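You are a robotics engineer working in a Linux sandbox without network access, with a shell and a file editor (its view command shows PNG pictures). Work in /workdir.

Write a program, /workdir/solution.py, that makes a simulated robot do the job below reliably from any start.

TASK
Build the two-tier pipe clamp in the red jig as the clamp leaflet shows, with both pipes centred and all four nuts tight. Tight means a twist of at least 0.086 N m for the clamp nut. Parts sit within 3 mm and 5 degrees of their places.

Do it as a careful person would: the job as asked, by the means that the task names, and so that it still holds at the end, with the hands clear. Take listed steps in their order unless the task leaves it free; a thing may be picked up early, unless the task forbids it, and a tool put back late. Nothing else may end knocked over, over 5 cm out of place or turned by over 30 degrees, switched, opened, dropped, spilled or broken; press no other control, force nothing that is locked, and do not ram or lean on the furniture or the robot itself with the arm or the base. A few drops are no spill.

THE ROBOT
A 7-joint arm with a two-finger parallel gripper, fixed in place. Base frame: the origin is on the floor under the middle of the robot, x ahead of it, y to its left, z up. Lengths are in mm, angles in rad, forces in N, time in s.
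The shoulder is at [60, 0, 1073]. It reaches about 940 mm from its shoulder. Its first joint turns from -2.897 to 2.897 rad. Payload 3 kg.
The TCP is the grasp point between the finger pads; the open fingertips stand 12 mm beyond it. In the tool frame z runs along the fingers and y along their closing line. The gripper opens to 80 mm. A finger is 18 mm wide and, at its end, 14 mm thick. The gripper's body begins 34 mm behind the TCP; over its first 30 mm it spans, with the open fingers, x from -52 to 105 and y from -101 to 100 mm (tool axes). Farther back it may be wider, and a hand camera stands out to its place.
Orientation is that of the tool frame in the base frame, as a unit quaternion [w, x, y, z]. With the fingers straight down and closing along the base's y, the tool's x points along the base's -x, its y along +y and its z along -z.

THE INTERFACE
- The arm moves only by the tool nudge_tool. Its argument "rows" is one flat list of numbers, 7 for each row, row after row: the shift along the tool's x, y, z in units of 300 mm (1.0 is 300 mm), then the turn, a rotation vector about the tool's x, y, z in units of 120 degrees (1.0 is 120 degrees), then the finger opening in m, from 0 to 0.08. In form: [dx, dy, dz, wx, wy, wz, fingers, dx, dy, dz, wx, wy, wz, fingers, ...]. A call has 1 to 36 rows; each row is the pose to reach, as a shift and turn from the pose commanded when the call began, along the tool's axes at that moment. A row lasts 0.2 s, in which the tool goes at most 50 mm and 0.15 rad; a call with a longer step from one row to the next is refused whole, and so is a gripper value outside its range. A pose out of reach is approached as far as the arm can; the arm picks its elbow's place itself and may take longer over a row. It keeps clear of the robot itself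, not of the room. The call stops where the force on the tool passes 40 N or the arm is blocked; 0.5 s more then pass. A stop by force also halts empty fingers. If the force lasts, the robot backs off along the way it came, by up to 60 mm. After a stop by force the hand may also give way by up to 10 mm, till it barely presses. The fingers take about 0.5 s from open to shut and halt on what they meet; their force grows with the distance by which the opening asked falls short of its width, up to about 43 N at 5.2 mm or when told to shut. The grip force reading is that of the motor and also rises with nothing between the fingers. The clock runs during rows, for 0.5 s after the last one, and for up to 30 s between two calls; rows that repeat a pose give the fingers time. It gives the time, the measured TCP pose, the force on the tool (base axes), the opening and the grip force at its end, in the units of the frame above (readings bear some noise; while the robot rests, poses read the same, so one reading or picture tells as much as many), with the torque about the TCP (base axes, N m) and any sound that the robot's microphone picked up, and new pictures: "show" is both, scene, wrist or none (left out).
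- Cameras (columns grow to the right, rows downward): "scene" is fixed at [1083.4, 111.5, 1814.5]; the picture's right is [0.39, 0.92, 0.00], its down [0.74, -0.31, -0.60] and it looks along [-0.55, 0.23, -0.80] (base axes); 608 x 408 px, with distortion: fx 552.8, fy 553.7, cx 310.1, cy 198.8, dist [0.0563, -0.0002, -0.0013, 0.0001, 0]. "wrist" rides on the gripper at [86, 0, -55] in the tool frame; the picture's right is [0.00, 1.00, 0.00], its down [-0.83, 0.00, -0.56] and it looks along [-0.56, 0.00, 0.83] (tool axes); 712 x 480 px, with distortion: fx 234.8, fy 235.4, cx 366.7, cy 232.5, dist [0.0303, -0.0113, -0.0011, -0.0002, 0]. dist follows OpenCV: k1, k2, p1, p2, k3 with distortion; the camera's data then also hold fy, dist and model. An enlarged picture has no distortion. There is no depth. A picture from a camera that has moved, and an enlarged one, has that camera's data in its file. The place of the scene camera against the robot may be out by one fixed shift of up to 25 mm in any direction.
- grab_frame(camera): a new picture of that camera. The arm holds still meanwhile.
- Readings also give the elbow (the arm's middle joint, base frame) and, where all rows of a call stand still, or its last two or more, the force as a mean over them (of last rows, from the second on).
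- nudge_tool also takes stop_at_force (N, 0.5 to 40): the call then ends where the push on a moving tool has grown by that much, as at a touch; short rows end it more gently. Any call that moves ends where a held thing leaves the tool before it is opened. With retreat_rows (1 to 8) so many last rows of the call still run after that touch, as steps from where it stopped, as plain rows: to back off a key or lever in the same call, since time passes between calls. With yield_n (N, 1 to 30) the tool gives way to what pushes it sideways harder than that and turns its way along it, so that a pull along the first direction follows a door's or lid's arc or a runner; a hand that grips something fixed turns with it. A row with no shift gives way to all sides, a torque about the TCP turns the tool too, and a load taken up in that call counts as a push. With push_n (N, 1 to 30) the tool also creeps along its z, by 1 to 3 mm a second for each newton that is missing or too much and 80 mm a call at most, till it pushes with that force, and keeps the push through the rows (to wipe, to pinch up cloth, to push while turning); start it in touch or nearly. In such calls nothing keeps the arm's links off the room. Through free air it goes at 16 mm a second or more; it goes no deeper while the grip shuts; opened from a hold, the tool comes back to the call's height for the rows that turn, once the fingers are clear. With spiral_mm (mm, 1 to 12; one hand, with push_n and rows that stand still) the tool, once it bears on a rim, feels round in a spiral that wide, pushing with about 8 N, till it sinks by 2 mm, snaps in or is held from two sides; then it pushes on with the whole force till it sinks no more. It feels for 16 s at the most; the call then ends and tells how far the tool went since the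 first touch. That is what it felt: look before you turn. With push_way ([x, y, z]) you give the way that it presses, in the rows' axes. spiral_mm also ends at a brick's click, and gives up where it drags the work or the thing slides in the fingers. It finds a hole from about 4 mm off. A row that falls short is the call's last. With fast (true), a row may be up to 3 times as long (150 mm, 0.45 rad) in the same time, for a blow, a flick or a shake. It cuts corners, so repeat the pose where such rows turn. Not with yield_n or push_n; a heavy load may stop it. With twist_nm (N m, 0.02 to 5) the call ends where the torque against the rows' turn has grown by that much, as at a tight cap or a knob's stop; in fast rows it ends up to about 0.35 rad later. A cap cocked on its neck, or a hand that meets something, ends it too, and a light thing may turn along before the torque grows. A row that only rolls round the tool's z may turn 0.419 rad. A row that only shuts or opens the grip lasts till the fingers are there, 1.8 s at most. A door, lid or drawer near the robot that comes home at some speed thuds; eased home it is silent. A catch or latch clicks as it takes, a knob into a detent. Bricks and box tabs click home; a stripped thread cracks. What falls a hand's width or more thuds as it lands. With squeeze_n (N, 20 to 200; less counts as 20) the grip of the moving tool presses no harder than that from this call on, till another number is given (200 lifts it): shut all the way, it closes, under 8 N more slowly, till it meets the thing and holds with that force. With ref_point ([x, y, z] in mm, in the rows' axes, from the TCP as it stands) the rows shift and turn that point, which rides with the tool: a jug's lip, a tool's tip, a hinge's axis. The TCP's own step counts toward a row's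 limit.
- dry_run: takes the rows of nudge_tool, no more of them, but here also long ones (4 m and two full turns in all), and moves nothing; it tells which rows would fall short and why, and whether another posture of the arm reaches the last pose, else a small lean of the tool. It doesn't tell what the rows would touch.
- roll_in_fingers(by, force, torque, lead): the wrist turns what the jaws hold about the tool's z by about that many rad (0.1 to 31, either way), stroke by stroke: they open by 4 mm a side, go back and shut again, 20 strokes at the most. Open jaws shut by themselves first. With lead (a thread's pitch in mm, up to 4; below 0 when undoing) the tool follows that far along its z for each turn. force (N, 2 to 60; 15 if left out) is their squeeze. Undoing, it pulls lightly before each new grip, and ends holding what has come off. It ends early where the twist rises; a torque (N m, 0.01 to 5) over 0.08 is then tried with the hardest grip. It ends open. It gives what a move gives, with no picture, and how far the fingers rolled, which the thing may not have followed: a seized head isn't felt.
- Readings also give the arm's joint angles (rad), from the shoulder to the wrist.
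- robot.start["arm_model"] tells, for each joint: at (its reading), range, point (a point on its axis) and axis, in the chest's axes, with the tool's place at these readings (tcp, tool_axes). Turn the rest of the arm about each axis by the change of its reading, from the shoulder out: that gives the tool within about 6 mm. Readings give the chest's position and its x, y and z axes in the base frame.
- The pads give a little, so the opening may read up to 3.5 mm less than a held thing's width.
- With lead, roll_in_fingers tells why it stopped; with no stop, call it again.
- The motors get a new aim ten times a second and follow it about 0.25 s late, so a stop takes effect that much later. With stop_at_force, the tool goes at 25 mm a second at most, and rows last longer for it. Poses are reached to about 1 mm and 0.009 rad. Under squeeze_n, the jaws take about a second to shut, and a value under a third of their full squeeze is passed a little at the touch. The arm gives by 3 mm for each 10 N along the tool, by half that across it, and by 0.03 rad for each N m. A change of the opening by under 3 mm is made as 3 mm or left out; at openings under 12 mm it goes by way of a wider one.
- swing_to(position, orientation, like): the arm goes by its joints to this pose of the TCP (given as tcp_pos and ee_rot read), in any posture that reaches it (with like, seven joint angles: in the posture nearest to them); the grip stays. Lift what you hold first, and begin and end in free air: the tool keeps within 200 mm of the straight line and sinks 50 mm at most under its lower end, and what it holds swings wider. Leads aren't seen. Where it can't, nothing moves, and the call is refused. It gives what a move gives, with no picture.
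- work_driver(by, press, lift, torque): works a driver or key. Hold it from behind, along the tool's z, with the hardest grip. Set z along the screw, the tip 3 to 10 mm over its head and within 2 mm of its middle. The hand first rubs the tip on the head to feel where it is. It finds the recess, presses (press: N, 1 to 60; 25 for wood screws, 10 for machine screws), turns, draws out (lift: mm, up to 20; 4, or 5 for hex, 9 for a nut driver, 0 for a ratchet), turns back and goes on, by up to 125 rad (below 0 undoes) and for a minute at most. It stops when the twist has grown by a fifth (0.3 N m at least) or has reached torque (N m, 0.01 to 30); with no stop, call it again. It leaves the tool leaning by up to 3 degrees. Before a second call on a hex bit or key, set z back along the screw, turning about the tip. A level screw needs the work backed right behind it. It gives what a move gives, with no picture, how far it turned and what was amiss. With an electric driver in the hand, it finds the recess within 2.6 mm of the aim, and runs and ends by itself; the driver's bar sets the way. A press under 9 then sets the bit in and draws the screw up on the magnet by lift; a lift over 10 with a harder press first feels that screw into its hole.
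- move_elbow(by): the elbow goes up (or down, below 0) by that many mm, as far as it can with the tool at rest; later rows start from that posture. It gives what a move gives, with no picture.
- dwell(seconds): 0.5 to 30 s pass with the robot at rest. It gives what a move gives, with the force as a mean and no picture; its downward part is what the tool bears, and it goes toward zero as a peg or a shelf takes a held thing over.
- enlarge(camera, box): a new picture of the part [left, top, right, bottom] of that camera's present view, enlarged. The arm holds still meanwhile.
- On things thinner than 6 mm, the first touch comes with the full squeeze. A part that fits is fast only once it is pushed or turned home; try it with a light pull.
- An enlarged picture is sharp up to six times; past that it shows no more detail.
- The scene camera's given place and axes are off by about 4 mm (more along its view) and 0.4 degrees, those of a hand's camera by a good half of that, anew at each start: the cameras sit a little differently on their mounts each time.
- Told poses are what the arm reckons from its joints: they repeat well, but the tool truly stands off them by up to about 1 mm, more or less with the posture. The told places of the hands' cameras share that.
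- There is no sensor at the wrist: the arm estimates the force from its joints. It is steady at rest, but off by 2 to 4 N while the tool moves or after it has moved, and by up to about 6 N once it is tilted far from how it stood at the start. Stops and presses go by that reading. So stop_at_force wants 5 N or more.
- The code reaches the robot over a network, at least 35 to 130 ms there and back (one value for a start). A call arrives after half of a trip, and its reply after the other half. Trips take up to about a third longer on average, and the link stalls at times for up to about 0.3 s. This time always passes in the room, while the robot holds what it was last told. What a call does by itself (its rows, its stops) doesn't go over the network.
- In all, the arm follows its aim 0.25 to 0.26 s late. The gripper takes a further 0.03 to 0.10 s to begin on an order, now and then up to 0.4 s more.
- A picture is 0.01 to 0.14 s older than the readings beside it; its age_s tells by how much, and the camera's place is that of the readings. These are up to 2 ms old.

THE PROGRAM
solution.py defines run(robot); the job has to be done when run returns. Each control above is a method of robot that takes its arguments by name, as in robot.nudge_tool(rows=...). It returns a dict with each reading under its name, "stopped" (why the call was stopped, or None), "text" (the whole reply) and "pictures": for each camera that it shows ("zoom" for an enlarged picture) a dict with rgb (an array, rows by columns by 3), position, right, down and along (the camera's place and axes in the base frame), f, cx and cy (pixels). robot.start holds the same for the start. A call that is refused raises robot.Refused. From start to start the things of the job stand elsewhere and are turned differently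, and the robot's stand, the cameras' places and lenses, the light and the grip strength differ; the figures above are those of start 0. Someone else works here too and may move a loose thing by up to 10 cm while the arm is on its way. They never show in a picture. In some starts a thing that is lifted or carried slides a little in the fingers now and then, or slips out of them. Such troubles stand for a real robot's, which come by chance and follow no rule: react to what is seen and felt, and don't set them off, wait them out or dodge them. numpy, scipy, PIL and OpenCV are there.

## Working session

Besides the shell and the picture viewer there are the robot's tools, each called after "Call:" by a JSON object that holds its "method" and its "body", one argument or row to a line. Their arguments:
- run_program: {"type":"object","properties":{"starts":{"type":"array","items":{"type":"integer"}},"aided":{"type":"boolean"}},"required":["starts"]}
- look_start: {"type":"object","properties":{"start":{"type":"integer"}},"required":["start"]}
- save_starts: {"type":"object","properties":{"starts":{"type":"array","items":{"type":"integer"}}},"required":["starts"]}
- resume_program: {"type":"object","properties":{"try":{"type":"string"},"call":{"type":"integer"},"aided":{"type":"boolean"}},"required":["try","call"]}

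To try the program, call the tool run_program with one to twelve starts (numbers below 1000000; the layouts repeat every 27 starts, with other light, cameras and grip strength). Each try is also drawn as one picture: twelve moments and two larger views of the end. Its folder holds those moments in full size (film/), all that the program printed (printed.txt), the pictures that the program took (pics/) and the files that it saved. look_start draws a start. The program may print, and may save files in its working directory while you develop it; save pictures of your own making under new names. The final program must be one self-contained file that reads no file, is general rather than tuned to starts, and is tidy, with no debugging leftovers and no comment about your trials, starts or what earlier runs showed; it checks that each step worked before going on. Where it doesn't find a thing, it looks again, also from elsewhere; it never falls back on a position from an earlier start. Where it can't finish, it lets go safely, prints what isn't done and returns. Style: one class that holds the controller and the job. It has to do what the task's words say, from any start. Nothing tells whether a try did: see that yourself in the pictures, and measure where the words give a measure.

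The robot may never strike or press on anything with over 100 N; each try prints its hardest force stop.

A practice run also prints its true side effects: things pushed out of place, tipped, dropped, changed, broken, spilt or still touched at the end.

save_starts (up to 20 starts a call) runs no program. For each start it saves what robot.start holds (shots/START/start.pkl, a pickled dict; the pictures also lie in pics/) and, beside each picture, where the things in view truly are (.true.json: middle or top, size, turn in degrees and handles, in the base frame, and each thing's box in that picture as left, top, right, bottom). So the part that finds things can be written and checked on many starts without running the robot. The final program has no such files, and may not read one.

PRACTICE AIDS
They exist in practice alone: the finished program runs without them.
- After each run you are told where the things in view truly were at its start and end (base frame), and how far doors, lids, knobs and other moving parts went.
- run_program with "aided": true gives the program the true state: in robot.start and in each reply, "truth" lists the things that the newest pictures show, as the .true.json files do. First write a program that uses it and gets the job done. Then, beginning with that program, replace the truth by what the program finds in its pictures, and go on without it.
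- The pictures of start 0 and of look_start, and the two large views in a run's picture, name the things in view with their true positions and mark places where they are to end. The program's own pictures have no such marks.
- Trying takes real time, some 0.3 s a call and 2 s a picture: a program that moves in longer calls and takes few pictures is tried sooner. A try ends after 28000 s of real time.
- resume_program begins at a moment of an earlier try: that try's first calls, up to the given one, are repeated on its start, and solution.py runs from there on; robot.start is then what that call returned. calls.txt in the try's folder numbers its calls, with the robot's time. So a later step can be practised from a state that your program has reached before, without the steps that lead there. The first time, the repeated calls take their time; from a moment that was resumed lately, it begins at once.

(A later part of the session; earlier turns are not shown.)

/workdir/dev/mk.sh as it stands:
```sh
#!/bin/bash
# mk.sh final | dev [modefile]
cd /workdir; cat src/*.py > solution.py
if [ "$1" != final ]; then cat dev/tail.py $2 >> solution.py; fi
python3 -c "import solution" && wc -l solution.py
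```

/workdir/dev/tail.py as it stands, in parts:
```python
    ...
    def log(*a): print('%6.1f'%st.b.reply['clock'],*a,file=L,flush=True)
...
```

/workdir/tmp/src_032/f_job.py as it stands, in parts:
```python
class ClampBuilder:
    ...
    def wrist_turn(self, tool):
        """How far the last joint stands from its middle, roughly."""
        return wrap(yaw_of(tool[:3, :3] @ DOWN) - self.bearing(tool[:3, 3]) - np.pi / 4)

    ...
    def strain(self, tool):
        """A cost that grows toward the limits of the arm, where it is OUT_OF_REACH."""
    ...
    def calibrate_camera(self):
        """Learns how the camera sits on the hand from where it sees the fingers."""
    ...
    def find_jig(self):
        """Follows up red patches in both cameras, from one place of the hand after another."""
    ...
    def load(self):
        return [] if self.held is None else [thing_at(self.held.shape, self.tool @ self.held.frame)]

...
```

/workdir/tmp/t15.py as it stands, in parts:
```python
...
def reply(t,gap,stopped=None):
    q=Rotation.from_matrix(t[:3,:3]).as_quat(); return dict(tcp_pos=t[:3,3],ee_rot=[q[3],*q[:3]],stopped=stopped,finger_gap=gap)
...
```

Call:
{"method": "run_program", "body": {
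  "starts": [151,152,153,154,155,156,157,158,159,160,161,162]
}}

```text
start 151: the program ran to its end; ended at 1077 s after 615 calls; force stops 0; side effects: none; picture: runs/032_start151/film.png
truly, at the start (base frame, mm): red clamp jig middle [276.0, 478.0, 760.0], turned -2.0 degrees; stud plate middle [280.0, 588.0, 807.0], turned -2.0 degrees; green half shell middle [168.0, 307.0, 755.0], turned -110.0 degrees; green half shell middle [82.0, 321.0, 758.0], turned 30.0 degrees; thick steel pipe middle [271.0, 364.0, 761.0], turned -93.0 degrees; green half shell middle [16.0, 379.0, 759.0], turned -2.0 degrees; green half shell middle [141.0, 479.0, 759.0], turned -2.0 degrees; gold spacer plate middle [406.0, 363.0, 759.0], turned -2.0 degrees; gold spacer plate middle [466.0, 360.0, 759.0], turned -2.0 degrees; black half shell middle [-81.0, 647.0, 748.0], turned 146.0 degrees; black half shell middle [-17.0, 458.0, 757.0], turned 70.0 degrees; thin steel pipe middle [470.0, 580.0, 758.0], turned 88.0 degrees; black half shell middle [145.0, 584.0, 757.0], turned -2.0 degrees; black half shell middle [85.0, 587.0, 757.0], turned -2.0 degrees; silver cover plate middle [410.0, 463.0, 760.0], turned -2.0 degrees; silver cover plate middle [470.0, 460.0, 760.0], turned -2.0 degrees
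truly, at the end (base frame, mm): red clamp jig middle [276.0, 478.0, 760.0], turned -3.0 degrees; stud plate middle [277.0, 478.0, 815.0], turned -3.0 degrees; green half shell middle [226.0, 480.0, 782.0], turned -3.0 degrees; green half shell middle [327.0, 475.0, 782.0], turned -3.0 degrees; thick steel pipe middle [277.0, 478.0, 791.0], turned 87.0 degrees; green half shell middle [326.0, 475.0, 802.0], turned -3.0 degrees; green half shell middle [227.0, 481.0, 802.0], turned -3.0 degrees; gold spacer plate middle [227.0, 480.0, 814.0], turned -3.0 degrees; gold spacer plate middle [327.0, 476.0, 814.0], turned -3.0 degrees; black half shell middle [326.0, 476.0, 824.0], turned -2.0 degrees; black half shell middle [226.0, 480.0, 824.0], turned 178.0 degrees; thin steel pipe middle [276.0, 478.0, 831.0], turned 88.0 degrees; black half shell middle [227.0, 481.0, 840.0], turned -3.0 degrees; black half shell middle [326.0, 476.0, 840.0], turned -2.0 degrees; silver cover plate middle [227.0, 481.0, 851.0], turned -2.0 degrees; silver cover plate middle [326.0, 476.0, 851.0], turned -2.0 degrees
Going for the nut again: the nut could not be fitted as it was held.
The clamp is built and its four nuts are tight.

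start 152: the program ran to its end; ended at 1092 s after 618 calls; force stops 0; side effects: none; picture: runs/032_start152/film.png
truly, at the start (base frame, mm): red clamp jig middle [385.0, 491.0, 760.0], turned -47.0 degrees; stud plate middle [466.0, 566.0, 807.0], turned -47.0 degrees; green half shell middle [213.0, 516.0, 759.0], turned -47.0 degrees; green half shell middle [149.0, 532.0, 759.0], turned 141.0 degrees; thick steel pipe middle [301.0, 413.0, 761.0], turned -138.0 degrees; green half shell middle [131.0, 604.0, 759.0], turned -47.0 degrees; green half shell middle [290.0, 587.0, 759.0], turned -47.0 degrees; gold spacer plate middle [396.0, 318.0, 759.0], turned -47.0 degrees; gold spacer plate middle [437.0, 274.0, 759.0], turned -47.0 degrees; black half shell middle [289.0, 778.0, 757.0], turned 176.0 degrees; black half shell middle [138.0, 698.0, 752.0], turned 161.0 degrees; thin steel pipe middle [595.0, 427.0, 758.0], turned 43.0 degrees; black half shell middle [367.0, 658.0, 757.0], turned -47.0 degrees; black half shell middle [326.0, 702.0, 757.0], turned -47.0 degrees; silver cover plate middle [469.0, 386.0, 760.0], turned -47.0 degrees; silver cover plate middle [510.0, 341.0, 760.0], turned -47.0 degrees
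truly, at the end (base frame, mm): red clamp jig middle [384.0, 491.0, 760.0], turned -47.0 degrees; stud plate middle [384.0, 491.0, 815.0], turned -48.0 degrees; green half shell middle [351.0, 528.0, 782.0], turned -48.0 degrees; green half shell middle [418.0, 454.0, 782.0], turned 132.0 degrees; thick steel pipe middle [384.0, 492.0, 791.0], turned 42.0 degrees; green half shell middle [417.0, 454.0, 802.0], turned -48.0 degrees; green half shell middle [351.0, 528.0, 802.0], turned -48.0 degrees; gold spacer plate middle [350.0, 528.0, 814.0], turned -48.0 degrees; black half shell middle [351.0, 526.0, 824.0], turned 133.0 degrees; black half shell middle [417.0, 454.0, 824.0], turned 133.0 degrees; thin steel pipe middle [384.0, 490.0, 831.0], turned 43.0 degrees; black half shell middle [350.0, 527.0, 840.0], turned -47.0 degrees; black half shell middle [418.0, 454.0, 840.0], turned -47.0 degrees; silver cover plate middle [351.0, 527.0, 851.0], turned -48.0 degrees; silver cover plate middle [417.0, 454.0, 851.0], turned -47.0 degrees; clamp nut middle [367.0, 543.0, 859.0], turned -111.0 degrees
Going for the green half shell again: the green half shell was no longer where it had been seen.
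Going for the nut again: the nut could not be fitted as it was held.
The clamp is built and its four nuts are tight.

start 153: the program ran to its end; ended at 1090 s after 652 calls; force stops 0; side effects: none; picture: runs/032_start153/film.png
truly, at the start (base frame, mm): red clamp jig middle [376.0, 610.0, 760.0], turned -1.0 degrees; stud plate middle [379.0, 720.0, 807.0], turned -1.0 degrees; green half shell middle [238.0, 503.0, 759.0], turned -1.0 degrees; green half shell middle [14.0, 519.0, 750.0], turned 54.0 degrees; thick steel pipe middle [373.0, 495.0, 761.0], turned -92.0 degrees; green half shell middle [118.0, 506.0, 759.0], turned -1.0 degrees; green half shell middle [241.0, 608.0, 759.0], turned -1.0 degrees; gold spacer plate middle [508.0, 496.0, 759.0], turned -1.0 degrees; gold spacer plate middle [568.0, 495.0, 759.0], turned -1.0 degrees; black half shell middle [101.0, 739.0, 757.0], turned -44.0 degrees; black half shell middle [165.0, 595.0, 757.0], turned -160.0 degrees; thin steel pipe middle [569.0, 715.0, 758.0], turned 89.0 degrees; black half shell middle [244.0, 713.0, 757.0], turned -1.0 degrees; black half shell middle [184.0, 715.0, 757.0], turned -1.0 degrees; silver cover plate middle [511.0, 596.0, 760.0], turned -1.0 degrees; silver cover plate middle [571.0, 595.0, 760.0], turned -1.0 degrees
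truly, at the end (base frame, mm): red clamp jig middle [377.0, 610.0, 760.0], turned -2.0 degrees; stud plate middle [377.0, 609.0, 815.0], turned -2.0 degrees; green half shell middle [328.0, 610.0, 782.0], turned -2.0 degrees; green half shell middle [427.0, 607.0, 782.0], turned -2.0 degrees; thick steel pipe middle [378.0, 609.0, 791.0], turned -92.0 degrees; green half shell middle [427.0, 607.0, 802.0], turned -2.0 degrees; green half shell middle [327.0, 610.0, 802.0], turned -2.0 degrees; gold spacer plate middle [327.0, 610.0, 814.0], turned -2.0 degrees; gold spacer plate middle [428.0, 608.0, 814.0], turned -1.0 degrees; black half shell middle [428.0, 608.0, 824.0], turned 179.0 degrees; black half shell middle [327.0, 610.0, 824.0], turned 179.0 degrees; thin steel pipe middle [377.0, 609.0, 831.0], turned -91.0 degrees; black half shell middle [327.0, 610.0, 840.0], turned -2.0 degrees; black half shell middle [428.0, 608.0, 840.0], turned -2.0 degrees; silver cover plate middle [327.0, 610.0, 851.0], turned -2.0 degrees; silver cover plate middle [428.0, 608.0, 851.0], turned -2.0 degrees
Going for the thin pipe again: the thin pipe could not be fitted as it was held.
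Going for the nut again: the nut could not be fitted as it was held.
The clamp is built and its four nuts are tight.

start 154: the program ran to its end; ended at 7 s after 15 calls; force stops 0; side effects: none; picture: runs/032_start154/film.png
truly, at the start (base frame, mm): red clamp jig middle [156.0, 531.0, 760.0], turned -5.0 degrees; stud plate middle [166.0, 641.0, 807.0], turned -5.0 degrees; green half shell middle [9.0, 382.0, 759.0], turned 17.0 degrees; green half shell middle [-49.0, 439.0, 759.0], turned -5.0 degrees; thick steel pipe middle [145.0, 417.0, 761.0], turned -96.0 degrees; green half shell middle [-108.0, 445.0, 759.0], turned -5.0 degrees; green half shell middle [21.0, 538.0, 759.0], turned -5.0 degrees; gold spacer plate middle [280.0, 409.0, 759.0], turned -5.0 degrees; gold spacer plate middle [340.0, 404.0, 759.0], turned -5.0 degrees; black half shell middle [-39.0, 544.0, 757.0], turned -5.0 degrees; black half shell middle [-193.0, 462.0, 748.0], turned 119.0 degrees; thin steel pipe middle [355.0, 623.0, 758.0], turned 85.0 degrees; black half shell middle [30.0, 643.0, 757.0], turned -5.0 degrees; black half shell middle [-30.0, 649.0, 757.0], turned -5.0 degrees; silver cover plate middle [289.0, 509.0, 760.0], turned -5.0 degrees; silver cover plate middle [349.0, 503.0, 760.0], turned -5.0 degrees
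truly, at the end (base frame, mm): red clamp jig middle [156.0, 531.0, 760.0], turned -5.0 degrees; stud plate middle [166.0, 641.0, 807.0], turned -5.0 degrees; green half shell middle [9.0, 382.0, 759.0], turned 17.0 degrees; green half shell middle [-49.0, 439.0, 759.0], turned -5.0 degrees; thick steel pipe middle [145.0, 417.0, 761.0], turned -96.0 degrees; green half shell middle [-108.0, 445.0, 759.0], turned -5.0 degrees; green half shell middle [21.0, 538.0, 759.0], turned -5.0 degrees; gold spacer plate middle [280.0, 409.0, 759.0], turned -5.0 degrees; gold spacer plate middle [340.0, 404.0, 759.0], turned -5.0 degrees; black half shell middle [-39.0, 544.0, 757.0], turned -5.0 degrees; black half shell middle [-193.0, 462.0, 748.0], turned 119.0 degrees; thin steel pipe middle [355.0, 623.0, 758.0], turned 85.0 degrees; black half shell middle [30.0, 643.0, 757.0], turned -5.0 degrees; black half shell middle [-30.0, 649.0, 757.0], turned -5.0 degrees; silver cover plate middle [289.0, 509.0, 760.0], turned -5.0 degrees; silver cover plate middle [349.0, 503.0, 760.0], turned -5.0 degrees
Stopped: the arm fell short. Parts not fitted: stud plate, green half shell, green half shell, thick pipe, green half shell, green half shell, gold spacer plate, gold spacer plate, black half shell, black half shell, thin pipe, black half shell, black half shell, silver cover plate, silver cover plate, nut, nut, nut, nut.

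start 155: the program ran to its end; ended at 1166 s after 689 calls; force stops 0; side effects: none; picture: runs/032_start155/film.png
truly, at the start (base frame, mm): red clamp jig middle [441.0, 425.0, 760.0], turned -4.0 degrees; stud plate middle [449.0, 535.0, 807.0], turned -4.0 degrees; green half shell middle [308.0, 266.0, 757.0], turned 105.0 degrees; green half shell middle [247.0, 340.0, 759.0], turned -87.0 degrees; thick steel pipe middle [433.0, 311.0, 761.0], turned -95.0 degrees; green half shell middle [179.0, 334.0, 759.0], turned -4.0 degrees; green half shell middle [306.0, 430.0, 759.0], turned -4.0 degrees; gold spacer plate middle [568.0, 306.0, 759.0], turned -4.0 degrees; gold spacer plate middle [628.0, 301.0, 759.0], turned -4.0 degrees; black half shell middle [72.0, 309.0, 748.0], turned -127.0 degrees; black half shell middle [207.0, 601.0, 757.0], turned 159.0 degrees; thin steel pipe middle [639.0, 521.0, 758.0], turned 86.0 degrees; black half shell middle [314.0, 535.0, 757.0], turned -4.0 degrees; black half shell middle [254.0, 539.0, 757.0], turned -4.0 degrees; silver cover plate middle [575.0, 406.0, 760.0], turned -4.0 degrees; silver cover plate middle [635.0, 401.0, 760.0], turned -4.0 degrees
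truly, at the end (base frame, mm): red clamp jig middle [442.0, 425.0, 760.0], turned -4.0 degrees; stud plate middle [441.0, 425.0, 815.0], turned -5.0 degrees; green half shell middle [391.0, 428.0, 782.0], turned 176.0 degrees; green half shell middle [491.0, 420.0, 782.0], turned 176.0 degrees; thick steel pipe middle [441.0, 424.0, 791.0], turned 86.0 degrees; green half shell middle [491.0, 420.0, 802.0], turned -5.0 degrees; green half shell middle [391.0, 428.0, 802.0], turned -5.0 degrees; gold spacer plate middle [391.0, 428.0, 814.0], turned -5.0 degrees; gold spacer plate middle [491.0, 421.0, 814.0], turned -5.0 degrees; black half shell middle [491.0, 420.0, 824.0], turned 175.0 degrees; black half shell middle [391.0, 428.0, 824.0], turned 175.0 degrees; thin steel pipe middle [441.0, 424.0, 831.0], turned 85.0 degrees; black half shell middle [392.0, 428.0, 840.0], turned -6.0 degrees; black half shell middle [490.0, 420.0, 840.0], turned -5.0 degrees; silver cover plate middle [392.0, 428.0, 851.0], turned -5.0 degrees; silver cover plate middle [491.0, 422.0, 851.0], turned -5.0 degrees
Going for the nut again: the nut could not be fitted as it was held.
Going for the nut again: the nut could not be fitted as it was held.
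Going for the nut again: the nut could not be fitted as it was held.
Going for the nut again: the nut could not be fitted as it was held.
The clamp is built and its four nuts are tight.

start 156: the program ran to its end; ended at 1028 s after 597 calls; force stops 0; side effects: none; picture: runs/032_start156/film.png
truly, at the start (base frame, mm): red clamp jig middle [265.0, 494.0, 760.0], turned -47.0 degrees; stud plate middle [346.0, 569.0, 807.0], turned -47.0 degrees; green half shell middle [93.0, 517.0, 759.0], turned -47.0 degrees; green half shell middle [109.0, 617.0, 759.0], turned -36.0 degrees; thick steel pipe middle [182.0, 415.0, 761.0], turned -137.0 degrees; green half shell middle [11.0, 604.0, 759.0], turned -47.0 degrees; green half shell middle [169.0, 589.0, 759.0], turned -47.0 degrees; gold spacer plate middle [278.0, 320.0, 759.0], turned -47.0 degrees; gold spacer plate middle [319.0, 276.0, 759.0], turned -47.0 degrees; black half shell middle [-21.0, 713.0, 748.0], turned 31.0 degrees; black half shell middle [110.0, 718.0, 757.0], turned -55.0 degrees; thin steel pipe middle [476.0, 431.0, 758.0], turned 43.0 degrees; black half shell middle [246.0, 661.0, 757.0], turned -47.0 degrees; black half shell middle [205.0, 704.0, 757.0], turned -47.0 degrees; silver cover plate middle [351.0, 388.0, 760.0], turned -47.0 degrees; silver cover plate middle [392.0, 345.0, 760.0], turned -47.0 degrees
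truly, at the end (base frame, mm): red clamp jig middle [266.0, 494.0, 760.0], turned -47.0 degrees; stud plate middle [266.0, 494.0, 815.0], turned -47.0 degrees; green half shell middle [232.0, 530.0, 782.0], turned -47.0 degrees; green half shell middle [300.0, 457.0, 782.0], turned -47.0 degrees; thick steel pipe middle [266.0, 493.0, 791.0], turned 43.0 degrees; green half shell middle [300.0, 456.0, 802.0], turned -47.0 degrees; green half shell middle [232.0, 530.0, 802.0], turned -48.0 degrees; gold spacer plate middle [232.0, 530.0, 814.0], turned -47.0 degrees; gold spacer plate middle [300.0, 457.0, 814.0], turned -47.0 degrees; black half shell middle [299.0, 457.0, 824.0], turned -47.0 degrees; black half shell middle [232.0, 530.0, 824.0], turned -47.0 degrees; thin steel pipe middle [266.0, 493.0, 831.0], turned 43.0 degrees; black half shell middle [232.0, 530.0, 840.0], turned -47.0 degrees; black half shell middle [300.0, 457.0, 840.0], turned -47.0 degrees; silver cover plate middle [232.0, 530.0, 851.0], turned -47.0 degrees; silver cover plate middle [300.0, 457.0, 851.0], turned -46.0 degrees
The clamp is built and its four nuts are tight.

start 157: the program ran to its end; ended at 1079 s after 639 calls; force stops 0; side effects: none; picture: runs/032_start157/film.png
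truly, at the start (base frame, mm): red clamp jig middle [286.0, 575.0, 760.0], turned -2.0 degrees; stud plate middle [289.0, 685.0, 807.0], turned -2.0 degrees; green half shell middle [147.0, 469.0, 759.0], turned -2.0 degrees; green half shell middle [87.0, 471.0, 759.0], turned -2.0 degrees; thick steel pipe middle [282.0, 460.0, 761.0], turned -92.0 degrees; green half shell middle [27.0, 473.0, 759.0], turned -2.0 degrees; green half shell middle [151.0, 574.0, 759.0], turned -2.0 degrees; gold spacer plate middle [417.0, 461.0, 759.0], turned -2.0 degrees; gold spacer plate middle [477.0, 459.0, 759.0], turned -2.0 degrees; black half shell middle [9.0, 688.0, 757.0], turned 145.0 degrees; black half shell middle [-79.0, 502.0, 748.0], turned -178.0 degrees; thin steel pipe middle [479.0, 679.0, 758.0], turned 88.0 degrees; black half shell middle [154.0, 679.0, 757.0], turned -2.0 degrees; black half shell middle [94.0, 681.0, 757.0], turned -2.0 degrees; silver cover plate middle [420.0, 561.0, 760.0], turned -2.0 degrees; silver cover plate middle [480.0, 559.0, 760.0], turned -2.0 degrees
truly, at the end (base frame, mm): red clamp jig middle [286.0, 575.0, 760.0], turned -2.0 degrees; stud plate middle [287.0, 574.0, 815.0], turned -2.0 degrees; green half shell middle [237.0, 577.0, 782.0], turned -2.0 degrees; green half shell middle [337.0, 573.0, 782.0], turned -2.0 degrees; thick steel pipe middle [287.0, 575.0, 791.0], turned 88.0 degrees; green half shell middle [337.0, 573.0, 802.0], turned -2.0 degrees; green half shell middle [237.0, 576.0, 802.0], turned -2.0 degrees; gold spacer plate middle [236.0, 575.0, 814.0], turned -2.0 degrees; gold spacer plate middle [336.0, 573.0, 814.0], turned -2.0 degrees; black half shell middle [236.0, 576.0, 824.0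], turned 178.0 degrees; black half shell middle [336.0, 572.0, 824.0], turned 178.0 degrees; thin steel pipe middle [287.0, 574.0, 831.0], turned -92.0 degrees; black half shell middle [237.0, 576.0, 840.0], turned -1.0 degrees; black half shell middle [337.0, 572.0, 840.0], turned -2.0 degrees; silver cover plate middle [236.0, 575.0, 851.0], turned -1.0 degrees; silver cover plate middle [337.0, 573.0, 851.0], turned -2.0 degrees
Going for the nut again: the nut could not be fitted as it was held.
Going for the nut again: the nut could not be fitted as it was held.
The clamp is built and its four nuts are tight.

start 158: the program ran to its end; ended at 1025 s after 590 calls; force stops 0; side effects: none; picture: runs/032_start158/film.png
truly, at the start (base frame, mm): red clamp jig middle [418.0, 408.0, 760.0], turned -7.0 degrees; stud plate middle [430.0, 518.0, 807.0], turned -7.0 degrees; green half shell middle [271.0, 314.0, 759.0], turned -7.0 degrees; green half shell middle [100.0, 549.0, 750.0], turned -79.0 degrees; thick steel pipe middle [405.0, 294.0, 761.0], turned -97.0 degrees; green half shell middle [152.0, 328.0, 759.0], turned -7.0 degrees; green half shell middle [283.0, 419.0, 759.0], turned -7.0 degrees; gold spacer plate middle [539.0, 284.0, 759.0], turned -7.0 degrees; gold spacer plate middle [599.0, 277.0, 759.0], turned -7.0 degrees; black half shell middle [67.0, 319.0, 748.0], turned -164.0 degrees; black half shell middle [187.0, 452.0, 757.0], turned 88.0 degrees; thin steel pipe middle [619.0, 496.0, 758.0], turned 84.0 degrees; black half shell middle [295.0, 523.0, 757.0], turned -7.0 degrees; black half shell middle [235.0, 530.0, 757.0], turned -7.0 degrees; silver cover plate middle [551.0, 383.0, 760.0],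 turned -7.0 degrees; silver cover plate middle [610.0, 376.0, 760.0], turned -7.0 degrees
truly, at the end (base frame, mm): red clamp jig middle [418.0, 408.0, 760.0], turned -7.0 degrees; stud plate middle [418.0, 407.0, 815.0], turned -7.0 degrees; green half shell middle [368.0, 413.0, 782.0], turned -6.0 degrees; green half shell middle [468.0, 402.0, 782.0], turned 174.0 degrees; thick steel pipe middle [418.0, 407.0, 791.0], turned -96.0 degrees; green half shell middle [468.0, 402.0, 802.0], turned -6.0 degrees; green half shell middle [368.0, 413.0, 802.0], turned -5.0 degrees; gold spacer plate middle [368.0, 413.0, 814.0], turned -5.0 degrees; gold spacer plate middle [468.0, 402.0, 814.0], turned -7.0 degrees; black half shell middle [468.0, 401.0, 824.0], turned 174.0 degrees; black half shell middle [368.0, 413.0, 824.0], turned 174.0 degrees; thin steel pipe middle [419.0, 407.0, 831.0], turned -96.0 degrees; black half shell middle [369.0, 413.0, 840.0], turned -6.0 degrees; black half shell middle [468.0, 402.0, 840.0], turned -6.0 degrees; silver cover plate middle [369.0, 413.0, 851.0], turned -7.0 degrees; silver cover plate middle [467.0, 402.0, 851.0], turned -5.0 degrees
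Going for the nut again: the nut could not be fitted as it was held.
The clamp is built and its four nuts are tight.

start 159: the program ran to its end; ended at 1083 s after 595 calls; force stops 0; side effects: none; picture: runs/032_start159/film.png
truly, at the start (base frame, mm): red clamp jig middle [250.0, 474.0, 760.0], turned 0.0 degrees; stud plate middle [251.0, 584.0, 807.0], turned 0.0 degrees; green half shell middle [133.0, 369.0, 759.0], turned -174.0 degrees; green half shell middle [-29.0, 438.0, 759.0], turned -77.0 degrees; thick steel pipe middle [249.0, 359.0, 761.0], turned -91.0 degrees; green half shell middle [-6.0, 366.0, 759.0], turned 0.0 degrees; green half shell middle [115.0, 470.0, 759.0], turned 0.0 degrees; gold spacer plate middle [384.0, 363.0, 759.0], turned 0.0 degrees; gold spacer plate middle [444.0, 363.0, 759.0], turned 0.0 degrees; black half shell middle [-100.0, 526.0, 748.0], turned 168.0 degrees; black half shell middle [-92.0, 374.0, 748.0], turned -98.0 degrees; thin steel pipe middle [441.0, 583.0, 758.0], turned 90.0 degrees; black half shell middle [115.0, 575.0, 757.0], turned 0.0 degrees; black half shell middle [55.0, 575.0, 757.0], turned 0.0 degrees; silver cover plate middle [385.0, 463.0, 760.0], turned 0.0 degrees; silver cover plate middle [445.0, 463.0, 760.0], turned 0.0 degrees
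truly, at the end (base frame, mm): red clamp jig middle [250.0, 474.0, 760.0], turned -1.0 degrees; stud plate middle [250.0, 474.0, 815.0], turned -1.0 degrees; green half shell middle [201.0, 475.0, 782.0], turned 179.0 degrees; green half shell middle [300.0, 473.0, 782.0], turned 179.0 degrees; thick steel pipe middle [250.0, 474.0, 791.0], turned -91.0 degrees; green half shell middle [301.0, 473.0, 802.0], turned -1.0 degrees; green half shell middle [200.0, 475.0, 802.0], turned -1.0 degrees; gold spacer plate middle [200.0, 475.0, 814.0], turned -1.0 degrees; gold spacer plate middle [301.0, 474.0, 814.0], turned 0.0 degrees; black half shell middle [200.0, 474.0, 824.0], turned 180.0 degrees; black half shell middle [300.0, 474.0, 824.0], turned 180.0 degrees; thin steel pipe middle [250.0, 474.0, 831.0], turned -90.0 degrees; black half shell middle [200.0, 474.0, 840.0], turned 0.0 degrees; black half shell middle [301.0, 474.0, 840.0], turned -1.0 degrees; silver cover plate middle [200.0, 475.0, 851.0], turned 1.0 degrees; silver cover plate middle [300.0, 473.0, 851.0], turned -2.0 degrees
Going for the nut again: the nut could not be fitted as it was held.
The clamp is built and its four nuts are tight.

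start 160: the program ran to its end; ended at 1087 s after 640 calls; force stops 0; side effects: none; picture: runs/032_start160/film.png
truly, at the start (base frame, mm): red clamp jig middle [263.0, 610.0, 760.0], turned 6.0 degrees; stud plate middle [252.0, 719.0, 807.0], turned 6.0 degrees; green half shell middle [139.0, 487.0, 759.0], turned 6.0 degrees; green half shell middle [-33.0, 713.0, 759.0], turned -88.0 degrees; thick steel pipe middle [274.0, 495.0, 761.0], turned -85.0 degrees; green half shell middle [20.0, 475.0, 759.0], turned 6.0 degrees; green half shell middle [129.0, 591.0, 759.0], turned 6.0 degrees; gold spacer plate middle [408.0, 514.0, 759.0], turned 6.0 degrees; gold spacer plate middle [468.0, 520.0, 759.0], turned 6.0 degrees; black half shell middle [69.0, 585.0, 757.0], turned 6.0 degrees; black half shell middle [-16.0, 635.0, 757.0], turned -65.0 degrees; thin steel pipe middle [441.0, 738.0, 758.0], turned 96.0 degrees; black half shell middle [118.0, 696.0, 757.0], turned 6.0 degrees; black half shell middle [59.0, 690.0, 757.0], turned 6.0 degrees; silver cover plate middle [398.0, 613.0, 760.0], turned 6.0 degrees; silver cover plate middle [458.0, 619.0, 760.0], turned 6.0 degrees
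truly, at the end (base frame, mm): red clamp jig middle [263.0, 609.0, 760.0], turned 6.0 degrees; stud plate middle [262.0, 609.0, 815.0], turned 6.0 degrees; green half shell middle [312.0, 614.0, 782.0], turned 6.0 degrees; green half shell middle [212.0, 603.0, 782.0], turned -174.0 degrees; thick steel pipe middle [259.0, 608.0, 791.0], turned -83.0 degrees; green half shell middle [213.0, 603.0, 802.0], turned 7.0 degrees; green half shell middle [312.0, 614.0, 802.0], turned 6.0 degrees; gold spacer plate middle [312.0, 613.0, 814.0], turned 6.0 degrees; gold spacer plate middle [213.0, 604.0, 814.0], turned 6.0 degrees; black half shell middle [312.0, 614.0, 824.0], turned 6.0 degrees; black half shell middle [213.0, 604.0, 824.0], turned 6.0 degrees; thin steel pipe middle [262.0, 608.0, 831.0], turned -84.0 degrees; black half shell middle [313.0, 614.0, 840.0], turned 6.0 degrees; black half shell middle [213.0, 603.0, 840.0], turned 6.0 degrees; silver cover plate middle [312.0, 613.0, 851.0], turned 6.0 degrees; silver cover plate middle [213.0, 603.0, 851.0], turned 6.0 degrees
Going for the nut again: the nut could not be fitted as it was held.
Going for the nut again: the nut could not be fitted as it was held.
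The clamp is built and its four nuts are tight.

start 161: the program ran to its end; ended at 1028 s after 600 calls; force stops 0; side effects: none; picture: runs/032_start161/film.png
truly, at the start (base frame, mm): red clamp jig middle [188.0, 566.0, 760.0], turned 5.0 degrees; stud plate middle [179.0, 675.0, 807.0], turned 5.0 degrees; green half shell middle [53.0, 419.0, 759.0], turned -162.0 degrees; green half shell middle [-168.0, 617.0, 750.0], turned 8.0 degrees; thick steel pipe middle [197.0, 451.0, 761.0], turned -86.0 degrees; green half shell middle [-58.0, 436.0, 759.0], turned 5.0 degrees; green half shell middle [53.0, 550.0, 759.0], turned 5.0 degrees; gold spacer plate middle [331.0, 467.0, 759.0], turned 5.0 degrees; gold spacer plate middle [391.0, 471.0, 759.0], turned 5.0 degrees; black half shell middle [-157.0, 472.0, 748.0], turned -152.0 degrees; black half shell middle [-17.0, 551.0, 757.0], turned -128.0 degrees; thin steel pipe middle [368.0, 690.0, 758.0], turned 95.0 degrees; black half shell middle [45.0, 655.0, 757.0], turned 5.0 degrees; black half shell middle [-15.0, 650.0, 757.0], turned 5.0 degrees; silver cover plate middle [323.0, 566.0, 760.0], turned 5.0 degrees; silver cover plate middle [383.0, 571.0, 760.0], turned 5.0 degrees
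truly, at the end (base frame, mm): red clamp jig middle [188.0, 566.0, 760.0], turned 4.0 degrees; stud plate middle [188.0, 565.0, 815.0], turned 4.0 degrees; green half shell middle [237.0, 570.0, 782.0], turned -176.0 degrees; green half shell middle [137.0, 562.0, 782.0], turned 4.0 degrees; thick steel pipe middle [187.0, 566.0, 791.0], turned -86.0 degrees; green half shell middle [138.0, 562.0, 802.0], turned 5.0 degrees; green half shell middle [238.0, 570.0, 802.0], turned 4.0 degrees; gold spacer plate middle [237.0, 570.0, 814.0], turned 5.0 degrees; gold spacer plate middle [138.0, 561.0, 814.0], turned 5.0 degrees; black half shell middle [138.0, 561.0, 824.0], turned -176.0 degrees; black half shell middle [237.0, 569.0, 824.0], turned -176.0 degrees; thin steel pipe middle [187.0, 565.0, 831.0], turned 94.0 degrees; black half shell middle [237.0, 569.0, 840.0], turned 4.0 degrees; black half shell middle [138.0, 562.0, 840.0], turned 4.0 degrees; silver cover plate middle [238.0, 569.0, 851.0], turned 4.0 degrees; silver cover plate middle [138.0, 561.0, 851.0], turned 4.0 degrees
Going for the nut again: the nut could not be fitted as it was held.
The clamp is built and its four nuts are tight.

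start 162: the program ran to its end; ended at 1155 s after 614 calls; force stops 0; side effects: none; picture: runs/032_start162/film.png
truly, at the start (base frame, mm): red clamp jig middle [347.0, 474.0, 760.0], turned 3.0 degrees; stud plate middle [342.0, 584.0, 807.0], turned 3.0 degrees; green half shell middle [218.0, 357.0, 759.0], turned 3.0 degrees; green half shell middle [167.0, 300.0, 758.0], turned 14.0 degrees; thick steel pipe middle [353.0, 359.0, 761.0], turned -88.0 degrees; green half shell middle [98.0, 351.0, 759.0], turned 3.0 degrees; green half shell middle [213.0, 462.0, 759.0], turned 3.0 degrees; gold spacer plate middle [488.0, 371.0, 759.0], turned 3.0 degrees; gold spacer plate middle [548.0, 374.0, 759.0], turned 3.0 degrees; black half shell middle [98.0, 450.0, 757.0], turned 104.0 degrees; black half shell middle [6.0, 419.0, 748.0], turned -13.0 degrees; thin steel pipe middle [531.0, 594.0, 758.0], turned 93.0 degrees; black half shell middle [207.0, 567.0, 757.0], turned 3.0 degrees; black half shell middle [147.0, 564.0, 757.0], turned 3.0 degrees; silver cover plate middle [483.0, 471.0, 760.0], turned 3.0 degrees; silver cover plate middle [542.0, 474.0, 760.0], turned 3.0 degrees
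truly, at the end (base frame, mm): red clamp jig middle [348.0, 474.0, 760.0], turned 3.0 degrees; stud plate middle [348.0, 473.0, 815.0], turned 3.0 degrees; green half shell middle [398.0, 476.0, 782.0], turned 3.0 degrees; green half shell middle [299.0, 471.0, 782.0], turned 3.0 degrees; thick steel pipe middle [348.0, 473.0, 791.0], turned 93.0 degrees; green half shell middle [299.0, 471.0, 802.0], turned 3.0 degrees; green half shell middle [399.0, 476.0, 802.0], turned 3.0 degrees; gold spacer plate middle [398.0, 475.0, 814.0], turned 4.0 degrees; gold spacer plate middle [298.0, 471.0, 814.0], turned 2.0 degrees; black half shell middle [398.0, 475.0, 824.0], turned 2.0 degrees; black half shell middle [299.0, 472.0, 824.0], turned 2.0 degrees; thin steel pipe middle [349.0, 474.0, 831.0], turned -88.0 degrees; black half shell middle [398.0, 475.0, 840.0], turned 2.0 degrees; black half shell middle [298.0, 472.0, 840.0], turned 2.0 degrees; silver cover plate middle [398.0, 475.0, 851.0], turned 2.0 degrees; silver cover plate middle [299.0, 470.0, 851.0], turned 2.0 degrees
Going for the nut again: the nut could not be fitted as it was held.
Going for the nut again: the nut could not be fitted as it was held.
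The clamp is built and its four nuts are tight.
```

```bash
cd /workdir; cat runs/032_start154/calls.txt; ls runs/032_start154/pics; cat dev/show.py
```

```text
1 0.9 s nudge_tool
2 1.0 s enlarge
3 2.2 s nudge_tool
4 2.4 s grab_frame
5 2.5 s dry_run
6 2.6 s dry_run
7 2.8 s dry_run
8 2.9 s dry_run
9 3.0 s dry_run
10 3.1 s dry_run
11 3.2 s dry_run
12 3.3 s grab_frame
13 3.6 s dry_run
14 5.9 s nudge_tool
15 7.3 s dwell
000_scene.json
000_scene.png
000_wrist.json
000_wrist.png
002_zoom.json
002_zoom.png
004_scene.json
004_scene.png
012_wrist.json
012_wrist.png
import cv2, numpy as np
def sheet(ims,cols,w=534,out='tmp/a.png',rgb=True):
    h=int(w*480/712)
    ims=[cv2.resize(np.ascontiguousarray(i[:,:,::-1] if rgb else i),(w,h),interpolation=cv2.INTER_AREA) for i in ims]
    while len(ims)%cols: ims.append(np.zeros_like(ims[0]))
    cv2.imwrite(out,np.vstack([np.hstack(ims[k:k+cols]) for k in range(0,len(ims),cols)]))
```

View /workdir/runs/032_start154/film.png

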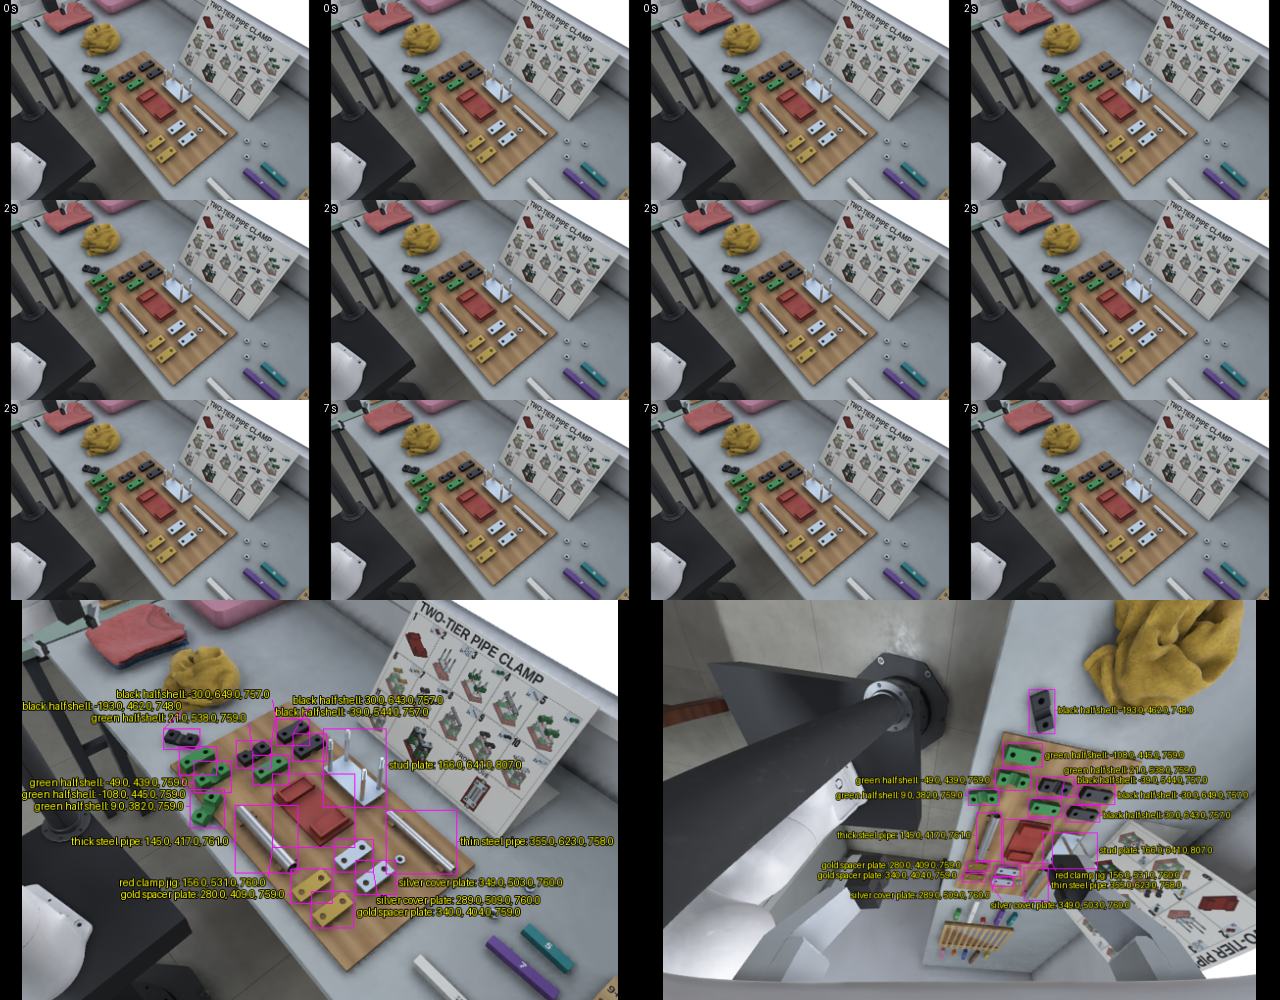

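Call:
{"method": "save_starts", "body": {
  "starts": [154,127,100,181,208]
}}

```text
shots/154: start.pkl, pics/000_scene.true.json, pics/000_wrist.true.json
shots/127: start.pkl, pics/000_scene.true.json, pics/000_wrist.true.json
shots/100: start.pkl, pics/000_scene.true.json, pics/000_wrist.true.json
shots/181: start.pkl, pics/000_scene.true.json, pics/000_wrist.true.json
shots/208: start.pkl, pics/000_scene.true.json, pics/000_wrist.true.json
```

```bash
cd /workdir && python3 - <<'EOF'
import pickle,glob,numpy as np
for f in sorted(glob.glob('shots/*/start.pkl'),key=lambda f:int(f.split('/')[1])):
    s=pickle.load(open(f,'rb')); print(f.split('/')[1],s['tcp_pos'],s['ee_rot'],s['joint angles'],s['chest position'],s['elbow'])
EOF
cat dev/m_dry.py
```

```text
0 [425.4, 232.8, 1016.4] [0.0, -0.001, 1.0, 0.0] [0.564, -0.272, 0.003, 2.52, 0.002, 0.894, 0.565] [0.2, 0.1, 1072.9] [54.9, -3.0, 1400.1]
1 [408.2, -280.5, 1035.1] [0.0, -0.001, 1.0, 0.0] [0.255, -0.414, -0.892, 2.438, -0.379, 1.005, -0.386] [-0.0, -0.1, 1073.1] [-1.1, -82.0, 1382.8]
2 [539.7, 72.2, 995.1] [0.0, 0.001, 1.0, 0.0] [0.14, -0.087, 0.01, 2.382, 0.0, 0.845, 0.15] [0.0, 0.0, 1073.1] [114.0, 8.2, 1395.1]
3 [309.6, 410.3, 1039.6] [0.0, 0.0, 1.0, 0.0] [1.019, -0.164, 0.005, 2.342, 0.002, 0.963, 1.023] [-0.1, -0.0, 1073.1] [74.9, 25.9, 1398.0]
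4 [385.8, 251.6, 1047.8] [-0.003, 0.002, 1.0, -0.001] [0.651, -0.384, 0.005, 2.534, 0.003, 0.997, 0.658] [-0.1, -0.1, 1073.0] [27.0, -24.9, 1397.0]
5 [63.6, 460.7, 1081.9] [0.0, 0.0, 1.0, 0.0] [1.114, -0.295, 0.422, 2.334, 0.134, 1.08, 1.456] [-0.1, -0.0, 1073.0] [21.0, -3.0, 1397.0]
6 [543.4, 62.0, 992.6] [0.0, 0.0, 1.0, 0.0] [0.115, -0.075, 0.012, 2.377, 0.0, 0.84, 0.126] [-0.0, -0.0, 1073.0] [117.9, 7.9, 1394.1]
7 [247.1, 351.8, 1053.2] [0.0, 0.0, 1.0, -0.001] [1.065, -0.436, 0.017, 2.566, 0.009, 1.012, 1.075] [0.1, -0.1, 1073.0] [30.0, -51.1, 1394.1]
8 [-82.6, 478.6, 1064.8] [0.0, 0.0, 1.0, 0.001] [0.77, -0.276, 1.035, 2.238, 0.272, 1.063, 1.655] [-0.1, 0.1, 1072.9] [-22.1, 19.1, 1388.9]
9 [48.5, 414.4, 1045.6] [0.0, 0.001, 1.0, 0.0] [1.136, -0.414, 0.443, 2.529, 0.206, 1.0, 1.435] [0.1, -0.1, 1073.0] [3.0, -38.0, 1391.9]
10 [141.1, 491.8, 1024.8] [0.001, -0.001, 1.0, 0.0] [1.381, -0.091, 0.026, 2.304, 0.002, 0.929, 1.405] [0.0, -0.1, 1072.9] [68.0, 52.9, 1395.1]
11 [157.3, 527.9, 993.2] [0.0, 0.0, 1.0, 0.0] [1.377, 0.059, 0.012, 2.208, 0.0, 0.874, 1.389] [0.1, 0.1, 1072.8] [78.9, 99.9, 1383.1]
12 [190.2, 354.9, 1003.5] [0.0, 0.0, 1.0, 0.0] [1.197, -0.429, 0.023, 2.7, 0.012, 0.873, 1.211] [0.2, 0.1, 1073.2] [38.0, -52.0, 1395.0]
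13 [402.8, 55.3, 1026.2] [0.0, 0.0, 1.0, 0.0] [0.138, -0.579, 0.023, 2.752, 0.016, 0.97, 0.148] [0.0, -0.1, 1073.0] [-43.0, -11.8, 1382.9]
14 [268.2, 359.7, 1031.8] [0.0, 0.001, 1.0, 0.0] [1.028, -0.353, 0.017, 2.553, 0.007, 0.941, 1.042] [0.0, -0.0, 1072.9] [41.9, -25.9, 1398.0]
15 [-16.7, 488.7, 1054.2] [-0.001, -0.001, 1.0, 0.001] [0.433, -0.422, 1.206, 2.255, 0.449, 1.087, 1.386] [0.1, 0.0, 1073.1] [-65.9, 27.2, 1373.0]
16 [133.3, 499.8, 1059.9] [0.0, 0.0, 1.0, 0.0] [1.363, -0.113, 0.061, 2.232, 0.009, 1.023, 1.419] [-0.2, 0.2, 1073.0] [65.1, 46.0, 1396.2]
17 [-5.4, 538.5, 1043.5] [0.0, 0.0, 1.0, 0.0] [1.669, 0.012, 0.023, 2.128, 0.0, 1.002, 1.691] [0.2, -0.0, 1073.0] [50.1, 86.0, 1387.9]
18 [421.3, 91.1, 1071.5] [0.0, 0.0, 1.0, 0.0] [0.232, -0.545, 0.014, 2.604, 0.009, 1.08, 0.239] [-0.1, -0.1, 1073.0] [-31.0, -20.0, 1385.9]
19 [438.0, 328.4, 1083.7] [0.0, 0.0, 1.0, 0.0] [0.716, -0.148, 0.0, 2.208, 0.0, 1.084, 0.716] [0.1, -0.2, 1072.7] [85.7, 23.0, 1398.0]
20 [502.7, 14.4, 1040.6] [0.0, 0.0, 1.0, 0.0] [0.014, -0.278, 0.017, 2.456, 0.005, 0.963, 0.028] [0.2, 0.1, 1073.1] [53.1, 1.0, 1400.0]
21 [79.0, 491.7, 1056.5] [0.0, 0.001, 1.0, 0.0] [1.15, -0.159, 0.37, 2.279, 0.068, 1.012, 1.482] [0.1, 0.1, 1073.0] [42.9, 36.0, 1397.3]
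22 [-98.3, 472.7, 1043.5] [-0.001, 0.001, 1.0, 0.0] [0.864, -0.215, 0.997, 2.274, 0.216, 0.997, 1.733] [-0.2, -0.1, 1073.1] [-8.0, 27.0, 1390.9]
23 [312.0, 464.9, 1096.9] [0.0, 0.0, 1.0, 0.0] [1.04, -0.075, 0.033, 2.091, 0.003, 1.126, 1.072] [-0.2, -0.1, 1073.0] [87.0, 51.8, 1394.1]
24 [494.9, 108.8, 1015.0] [0.0, 0.0, 1.0, 0.0] [0.237, -0.225, 0.007, 2.477, 0.002, 0.89, 0.243] [-0.2, 0.2, 1073.0] [70.1, 2.9, 1399.1]
25 [2.3, 434.6, 1009.8] [0.0, 0.0, 1.0, 0.0] [0.904, -0.346, 0.785, 2.505, 0.309, 0.911, 1.466] [0.2, 0.2, 1073.1] [-17.9, -5.0, 1390.1]
26 [386.5, 386.1, 1061.3] [0.0, 0.0, 1.0, 0.0] [0.855, -0.113, 0.012, 2.227, 0.002, 1.026, 0.867] [0.1, -0.0, 1073.0] [89.9, 35.9, 1396.0]
27 [319.0, 402.8, 1081.2] [0.001, -0.001, 1.0, 0.0] [0.995, -0.213, 0.003, 2.281, 0.0, 1.07, 0.998] [0.2, -0.1, 1073.0] [66.9, 12.0, 1399.2]
28 [387.1, 292.5, 1045.3] [0.0, 0.0, 1.0, 0.0] [0.728, -0.297, 0.002, 2.463, 0.0, 0.976, 0.73] [0.1, -0.0, 1073.1] [50.0, -9.1, 1399.0]
29 [190.1, 331.4, 1014.8] [0.0, -0.001, 1.0, 0.0] [1.187, -0.529, 0.01, 2.747, 0.007, 0.923, 1.19] [0.1, 0.1, 1073.0] [26.0, -81.1, 1387.1]
100 [236.3, 474.7, 1089.4] [0.0, 0.0, 1.0, 0.0] [1.192, -0.136, 0.023, 2.178, 0.003, 1.1, 1.213] [0.1, -0.0, 1073.1] [73.0, 37.0, 1396.9]
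127 [-100.3, 474.9, 1079.1] [0.001, 0.0, 1.0, 0.0] [1.018, -0.218, 0.838, 2.21, 0.182, 1.086, 1.756] [-0.0, -0.1, 1073.1] [0.1, 20.1, 1392.8]
154 [-143.0, 359.2, 1097.1] [0.0, 0.0, 1.0, 0.0] [0.97, -0.787, 0.93, 2.405, 0.623, 1.33, 1.557] [-0.2, 0.1, 1072.9] [-100.9, -117.8, 1330.9]
181 [-67.8, 405.0, 1043.5] [0.0, 0.0, 1.0, 0.0] [1.438, -0.37, 0.422, 2.505, 0.18, 0.986, 1.735] [0.1, 0.1, 1073.0] [21.1, -39.0, 1395.0]
208 [416.4, 292.7, 1030.1] [0.0, 0.0, 1.0, 0.0] [0.686, -0.208, 0.002, 2.416, 0.0, 0.934, 0.688] [0.0, -0.0, 1073.1] [71.7, 10.0, 1399.0]
def MODE(b,log):
    p=b.aim[:3,3]
    b.move(b.wrist_pose(p,-2.4))
    for w in (0,1,1.8,2.4,2.8,3.1):
        for lean in ((0,0,0),(0.4,0,0),(0,-0.6,0)):
            print(w,lean,b.can_follow(b.wrist_pose(p+(-100,200,0),w,lean)),end='; ')
```

```bash
cd /workdir && cat dev/m_survey.py; cat > dev/m_jig.py <<'EOF'
def MODE(b,log):
    log('start',b.reply['joint angles'],'wt %.2f'%b.wrist_turn(b.tool),'strain %.1f'%b.strain(b.tool))
    tr=b.travel
    def tr2(t,*o):
        log(' travel',t[:3,3],'wt %.2f'%b.wrist_turn(t),'z',(10*t[:3,2])); r=tr(t,*o); log('  ->',r,b.reply['joint angles']); return r
    b.travel=tr2
    try: b.calibrate_camera(); b.find_jig()
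    finally: log(b.reply['text'])
EOF
dev/mk.sh dev dev/m_jig.py
```

```text
def MODE(b,log):
    b.calibrate_camera(); b.find_jig(); b.place_clamp(b.jig.frame@IN_JIG); b.survey()
    for k in KINDS:
        if b.missing(k)>0: print('searching',k.name); b.search(k)
    d=_pk.load(open('survey.pkl','rb')); d['loose']=[(x.shape.name,x.frame,x.match) for x in b.loose]; _pk.dump(d,open('survey.pkl','wb'))
    print({k.name:b.missing(k) for k in KINDS if b.missing(k)})
1770 solution.py
```

Call:
{"method": "run_program", "body": {
  "starts": [154]
}}

```text
start 154: the program ran to its end; ended at 8 s after 16 calls; force stops 0; side effects: none; picture: runs/034_start154/film.png
truly, at the start (base frame, mm): red clamp jig middle [156.0, 531.0, 760.0], turned -5.0 degrees; stud plate middle [166.0, 641.0, 807.0], turned -5.0 degrees; green half shell middle [9.0, 382.0, 759.0], turned 17.0 degrees; green half shell middle [-49.0, 439.0, 759.0], turned -5.0 degrees; thick steel pipe middle [145.0, 417.0, 761.0], turned -96.0 degrees; green half shell middle [-108.0, 445.0, 759.0], turned -5.0 degrees; green half shell middle [21.0, 538.0, 759.0], turned -5.0 degrees; gold spacer plate middle [280.0, 409.0, 759.0], turned -5.0 degrees; gold spacer plate middle [340.0, 404.0, 759.0], turned -5.0 degrees; black half shell middle [-39.0, 544.0, 757.0], turned -5.0 degrees; black half shell middle [-193.0, 462.0, 748.0], turned 119.0 degrees; thin steel pipe middle [355.0, 623.0, 758.0], turned 85.0 degrees; black half shell middle [30.0, 643.0, 757.0], turned -5.0 degrees; black half shell middle [-30.0, 649.0, 757.0], turned -5.0 degrees; silver cover plate middle [289.0, 509.0, 760.0], turned -5.0 degrees; silver cover plate middle [349.0, 503.0, 760.0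], turned -5.0 degrees
truly, at the end (base frame, mm): red clamp jig middle [156.0, 531.0, 760.0], turned -5.0 degrees; stud plate middle [166.0, 641.0, 807.0], turned -5.0 degrees; green half shell middle [9.0, 382.0, 759.0], turned 17.0 degrees; green half shell middle [-49.0, 439.0, 759.0], turned -5.0 degrees; thick steel pipe middle [145.0, 417.0, 761.0], turned -96.0 degrees; green half shell middle [-108.0, 445.0, 759.0], turned -5.0 degrees; green half shell middle [21.0, 538.0, 759.0], turned -5.0 degrees; gold spacer plate middle [280.0, 409.0, 759.0], turned -5.0 degrees; gold spacer plate middle [340.0, 404.0, 759.0], turned -5.0 degrees; black half shell middle [-39.0, 544.0, 757.0], turned -5.0 degrees; black half shell middle [-193.0, 462.0, 748.0], turned 119.0 degrees; thin steel pipe middle [355.0, 623.0, 758.0], turned 85.0 degrees; black half shell middle [30.0, 643.0, 757.0], turned -5.0 degrees; black half shell middle [-30.0, 649.0, 757.0], turned -5.0 degrees; silver cover plate middle [289.0, 509.0, 760.0], turned -5.0 degrees; silver cover plate middle [349.0, 503.0, 760.0], turned -5.0 degrees
~~~~~~~~~^^^^^^^^^^^^^^^^^^^^^^^^^^^^^^^^^^^^^^^^^^^^^^^^^^^^^^^^^^^^^^^^^^^^^^^^^^^^^^^^^^^^^
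  File "solution.py", line 896, in move
    raise RuntimeError(stopped)
RuntimeError: the arm fell short

built 0 real 13 []
```

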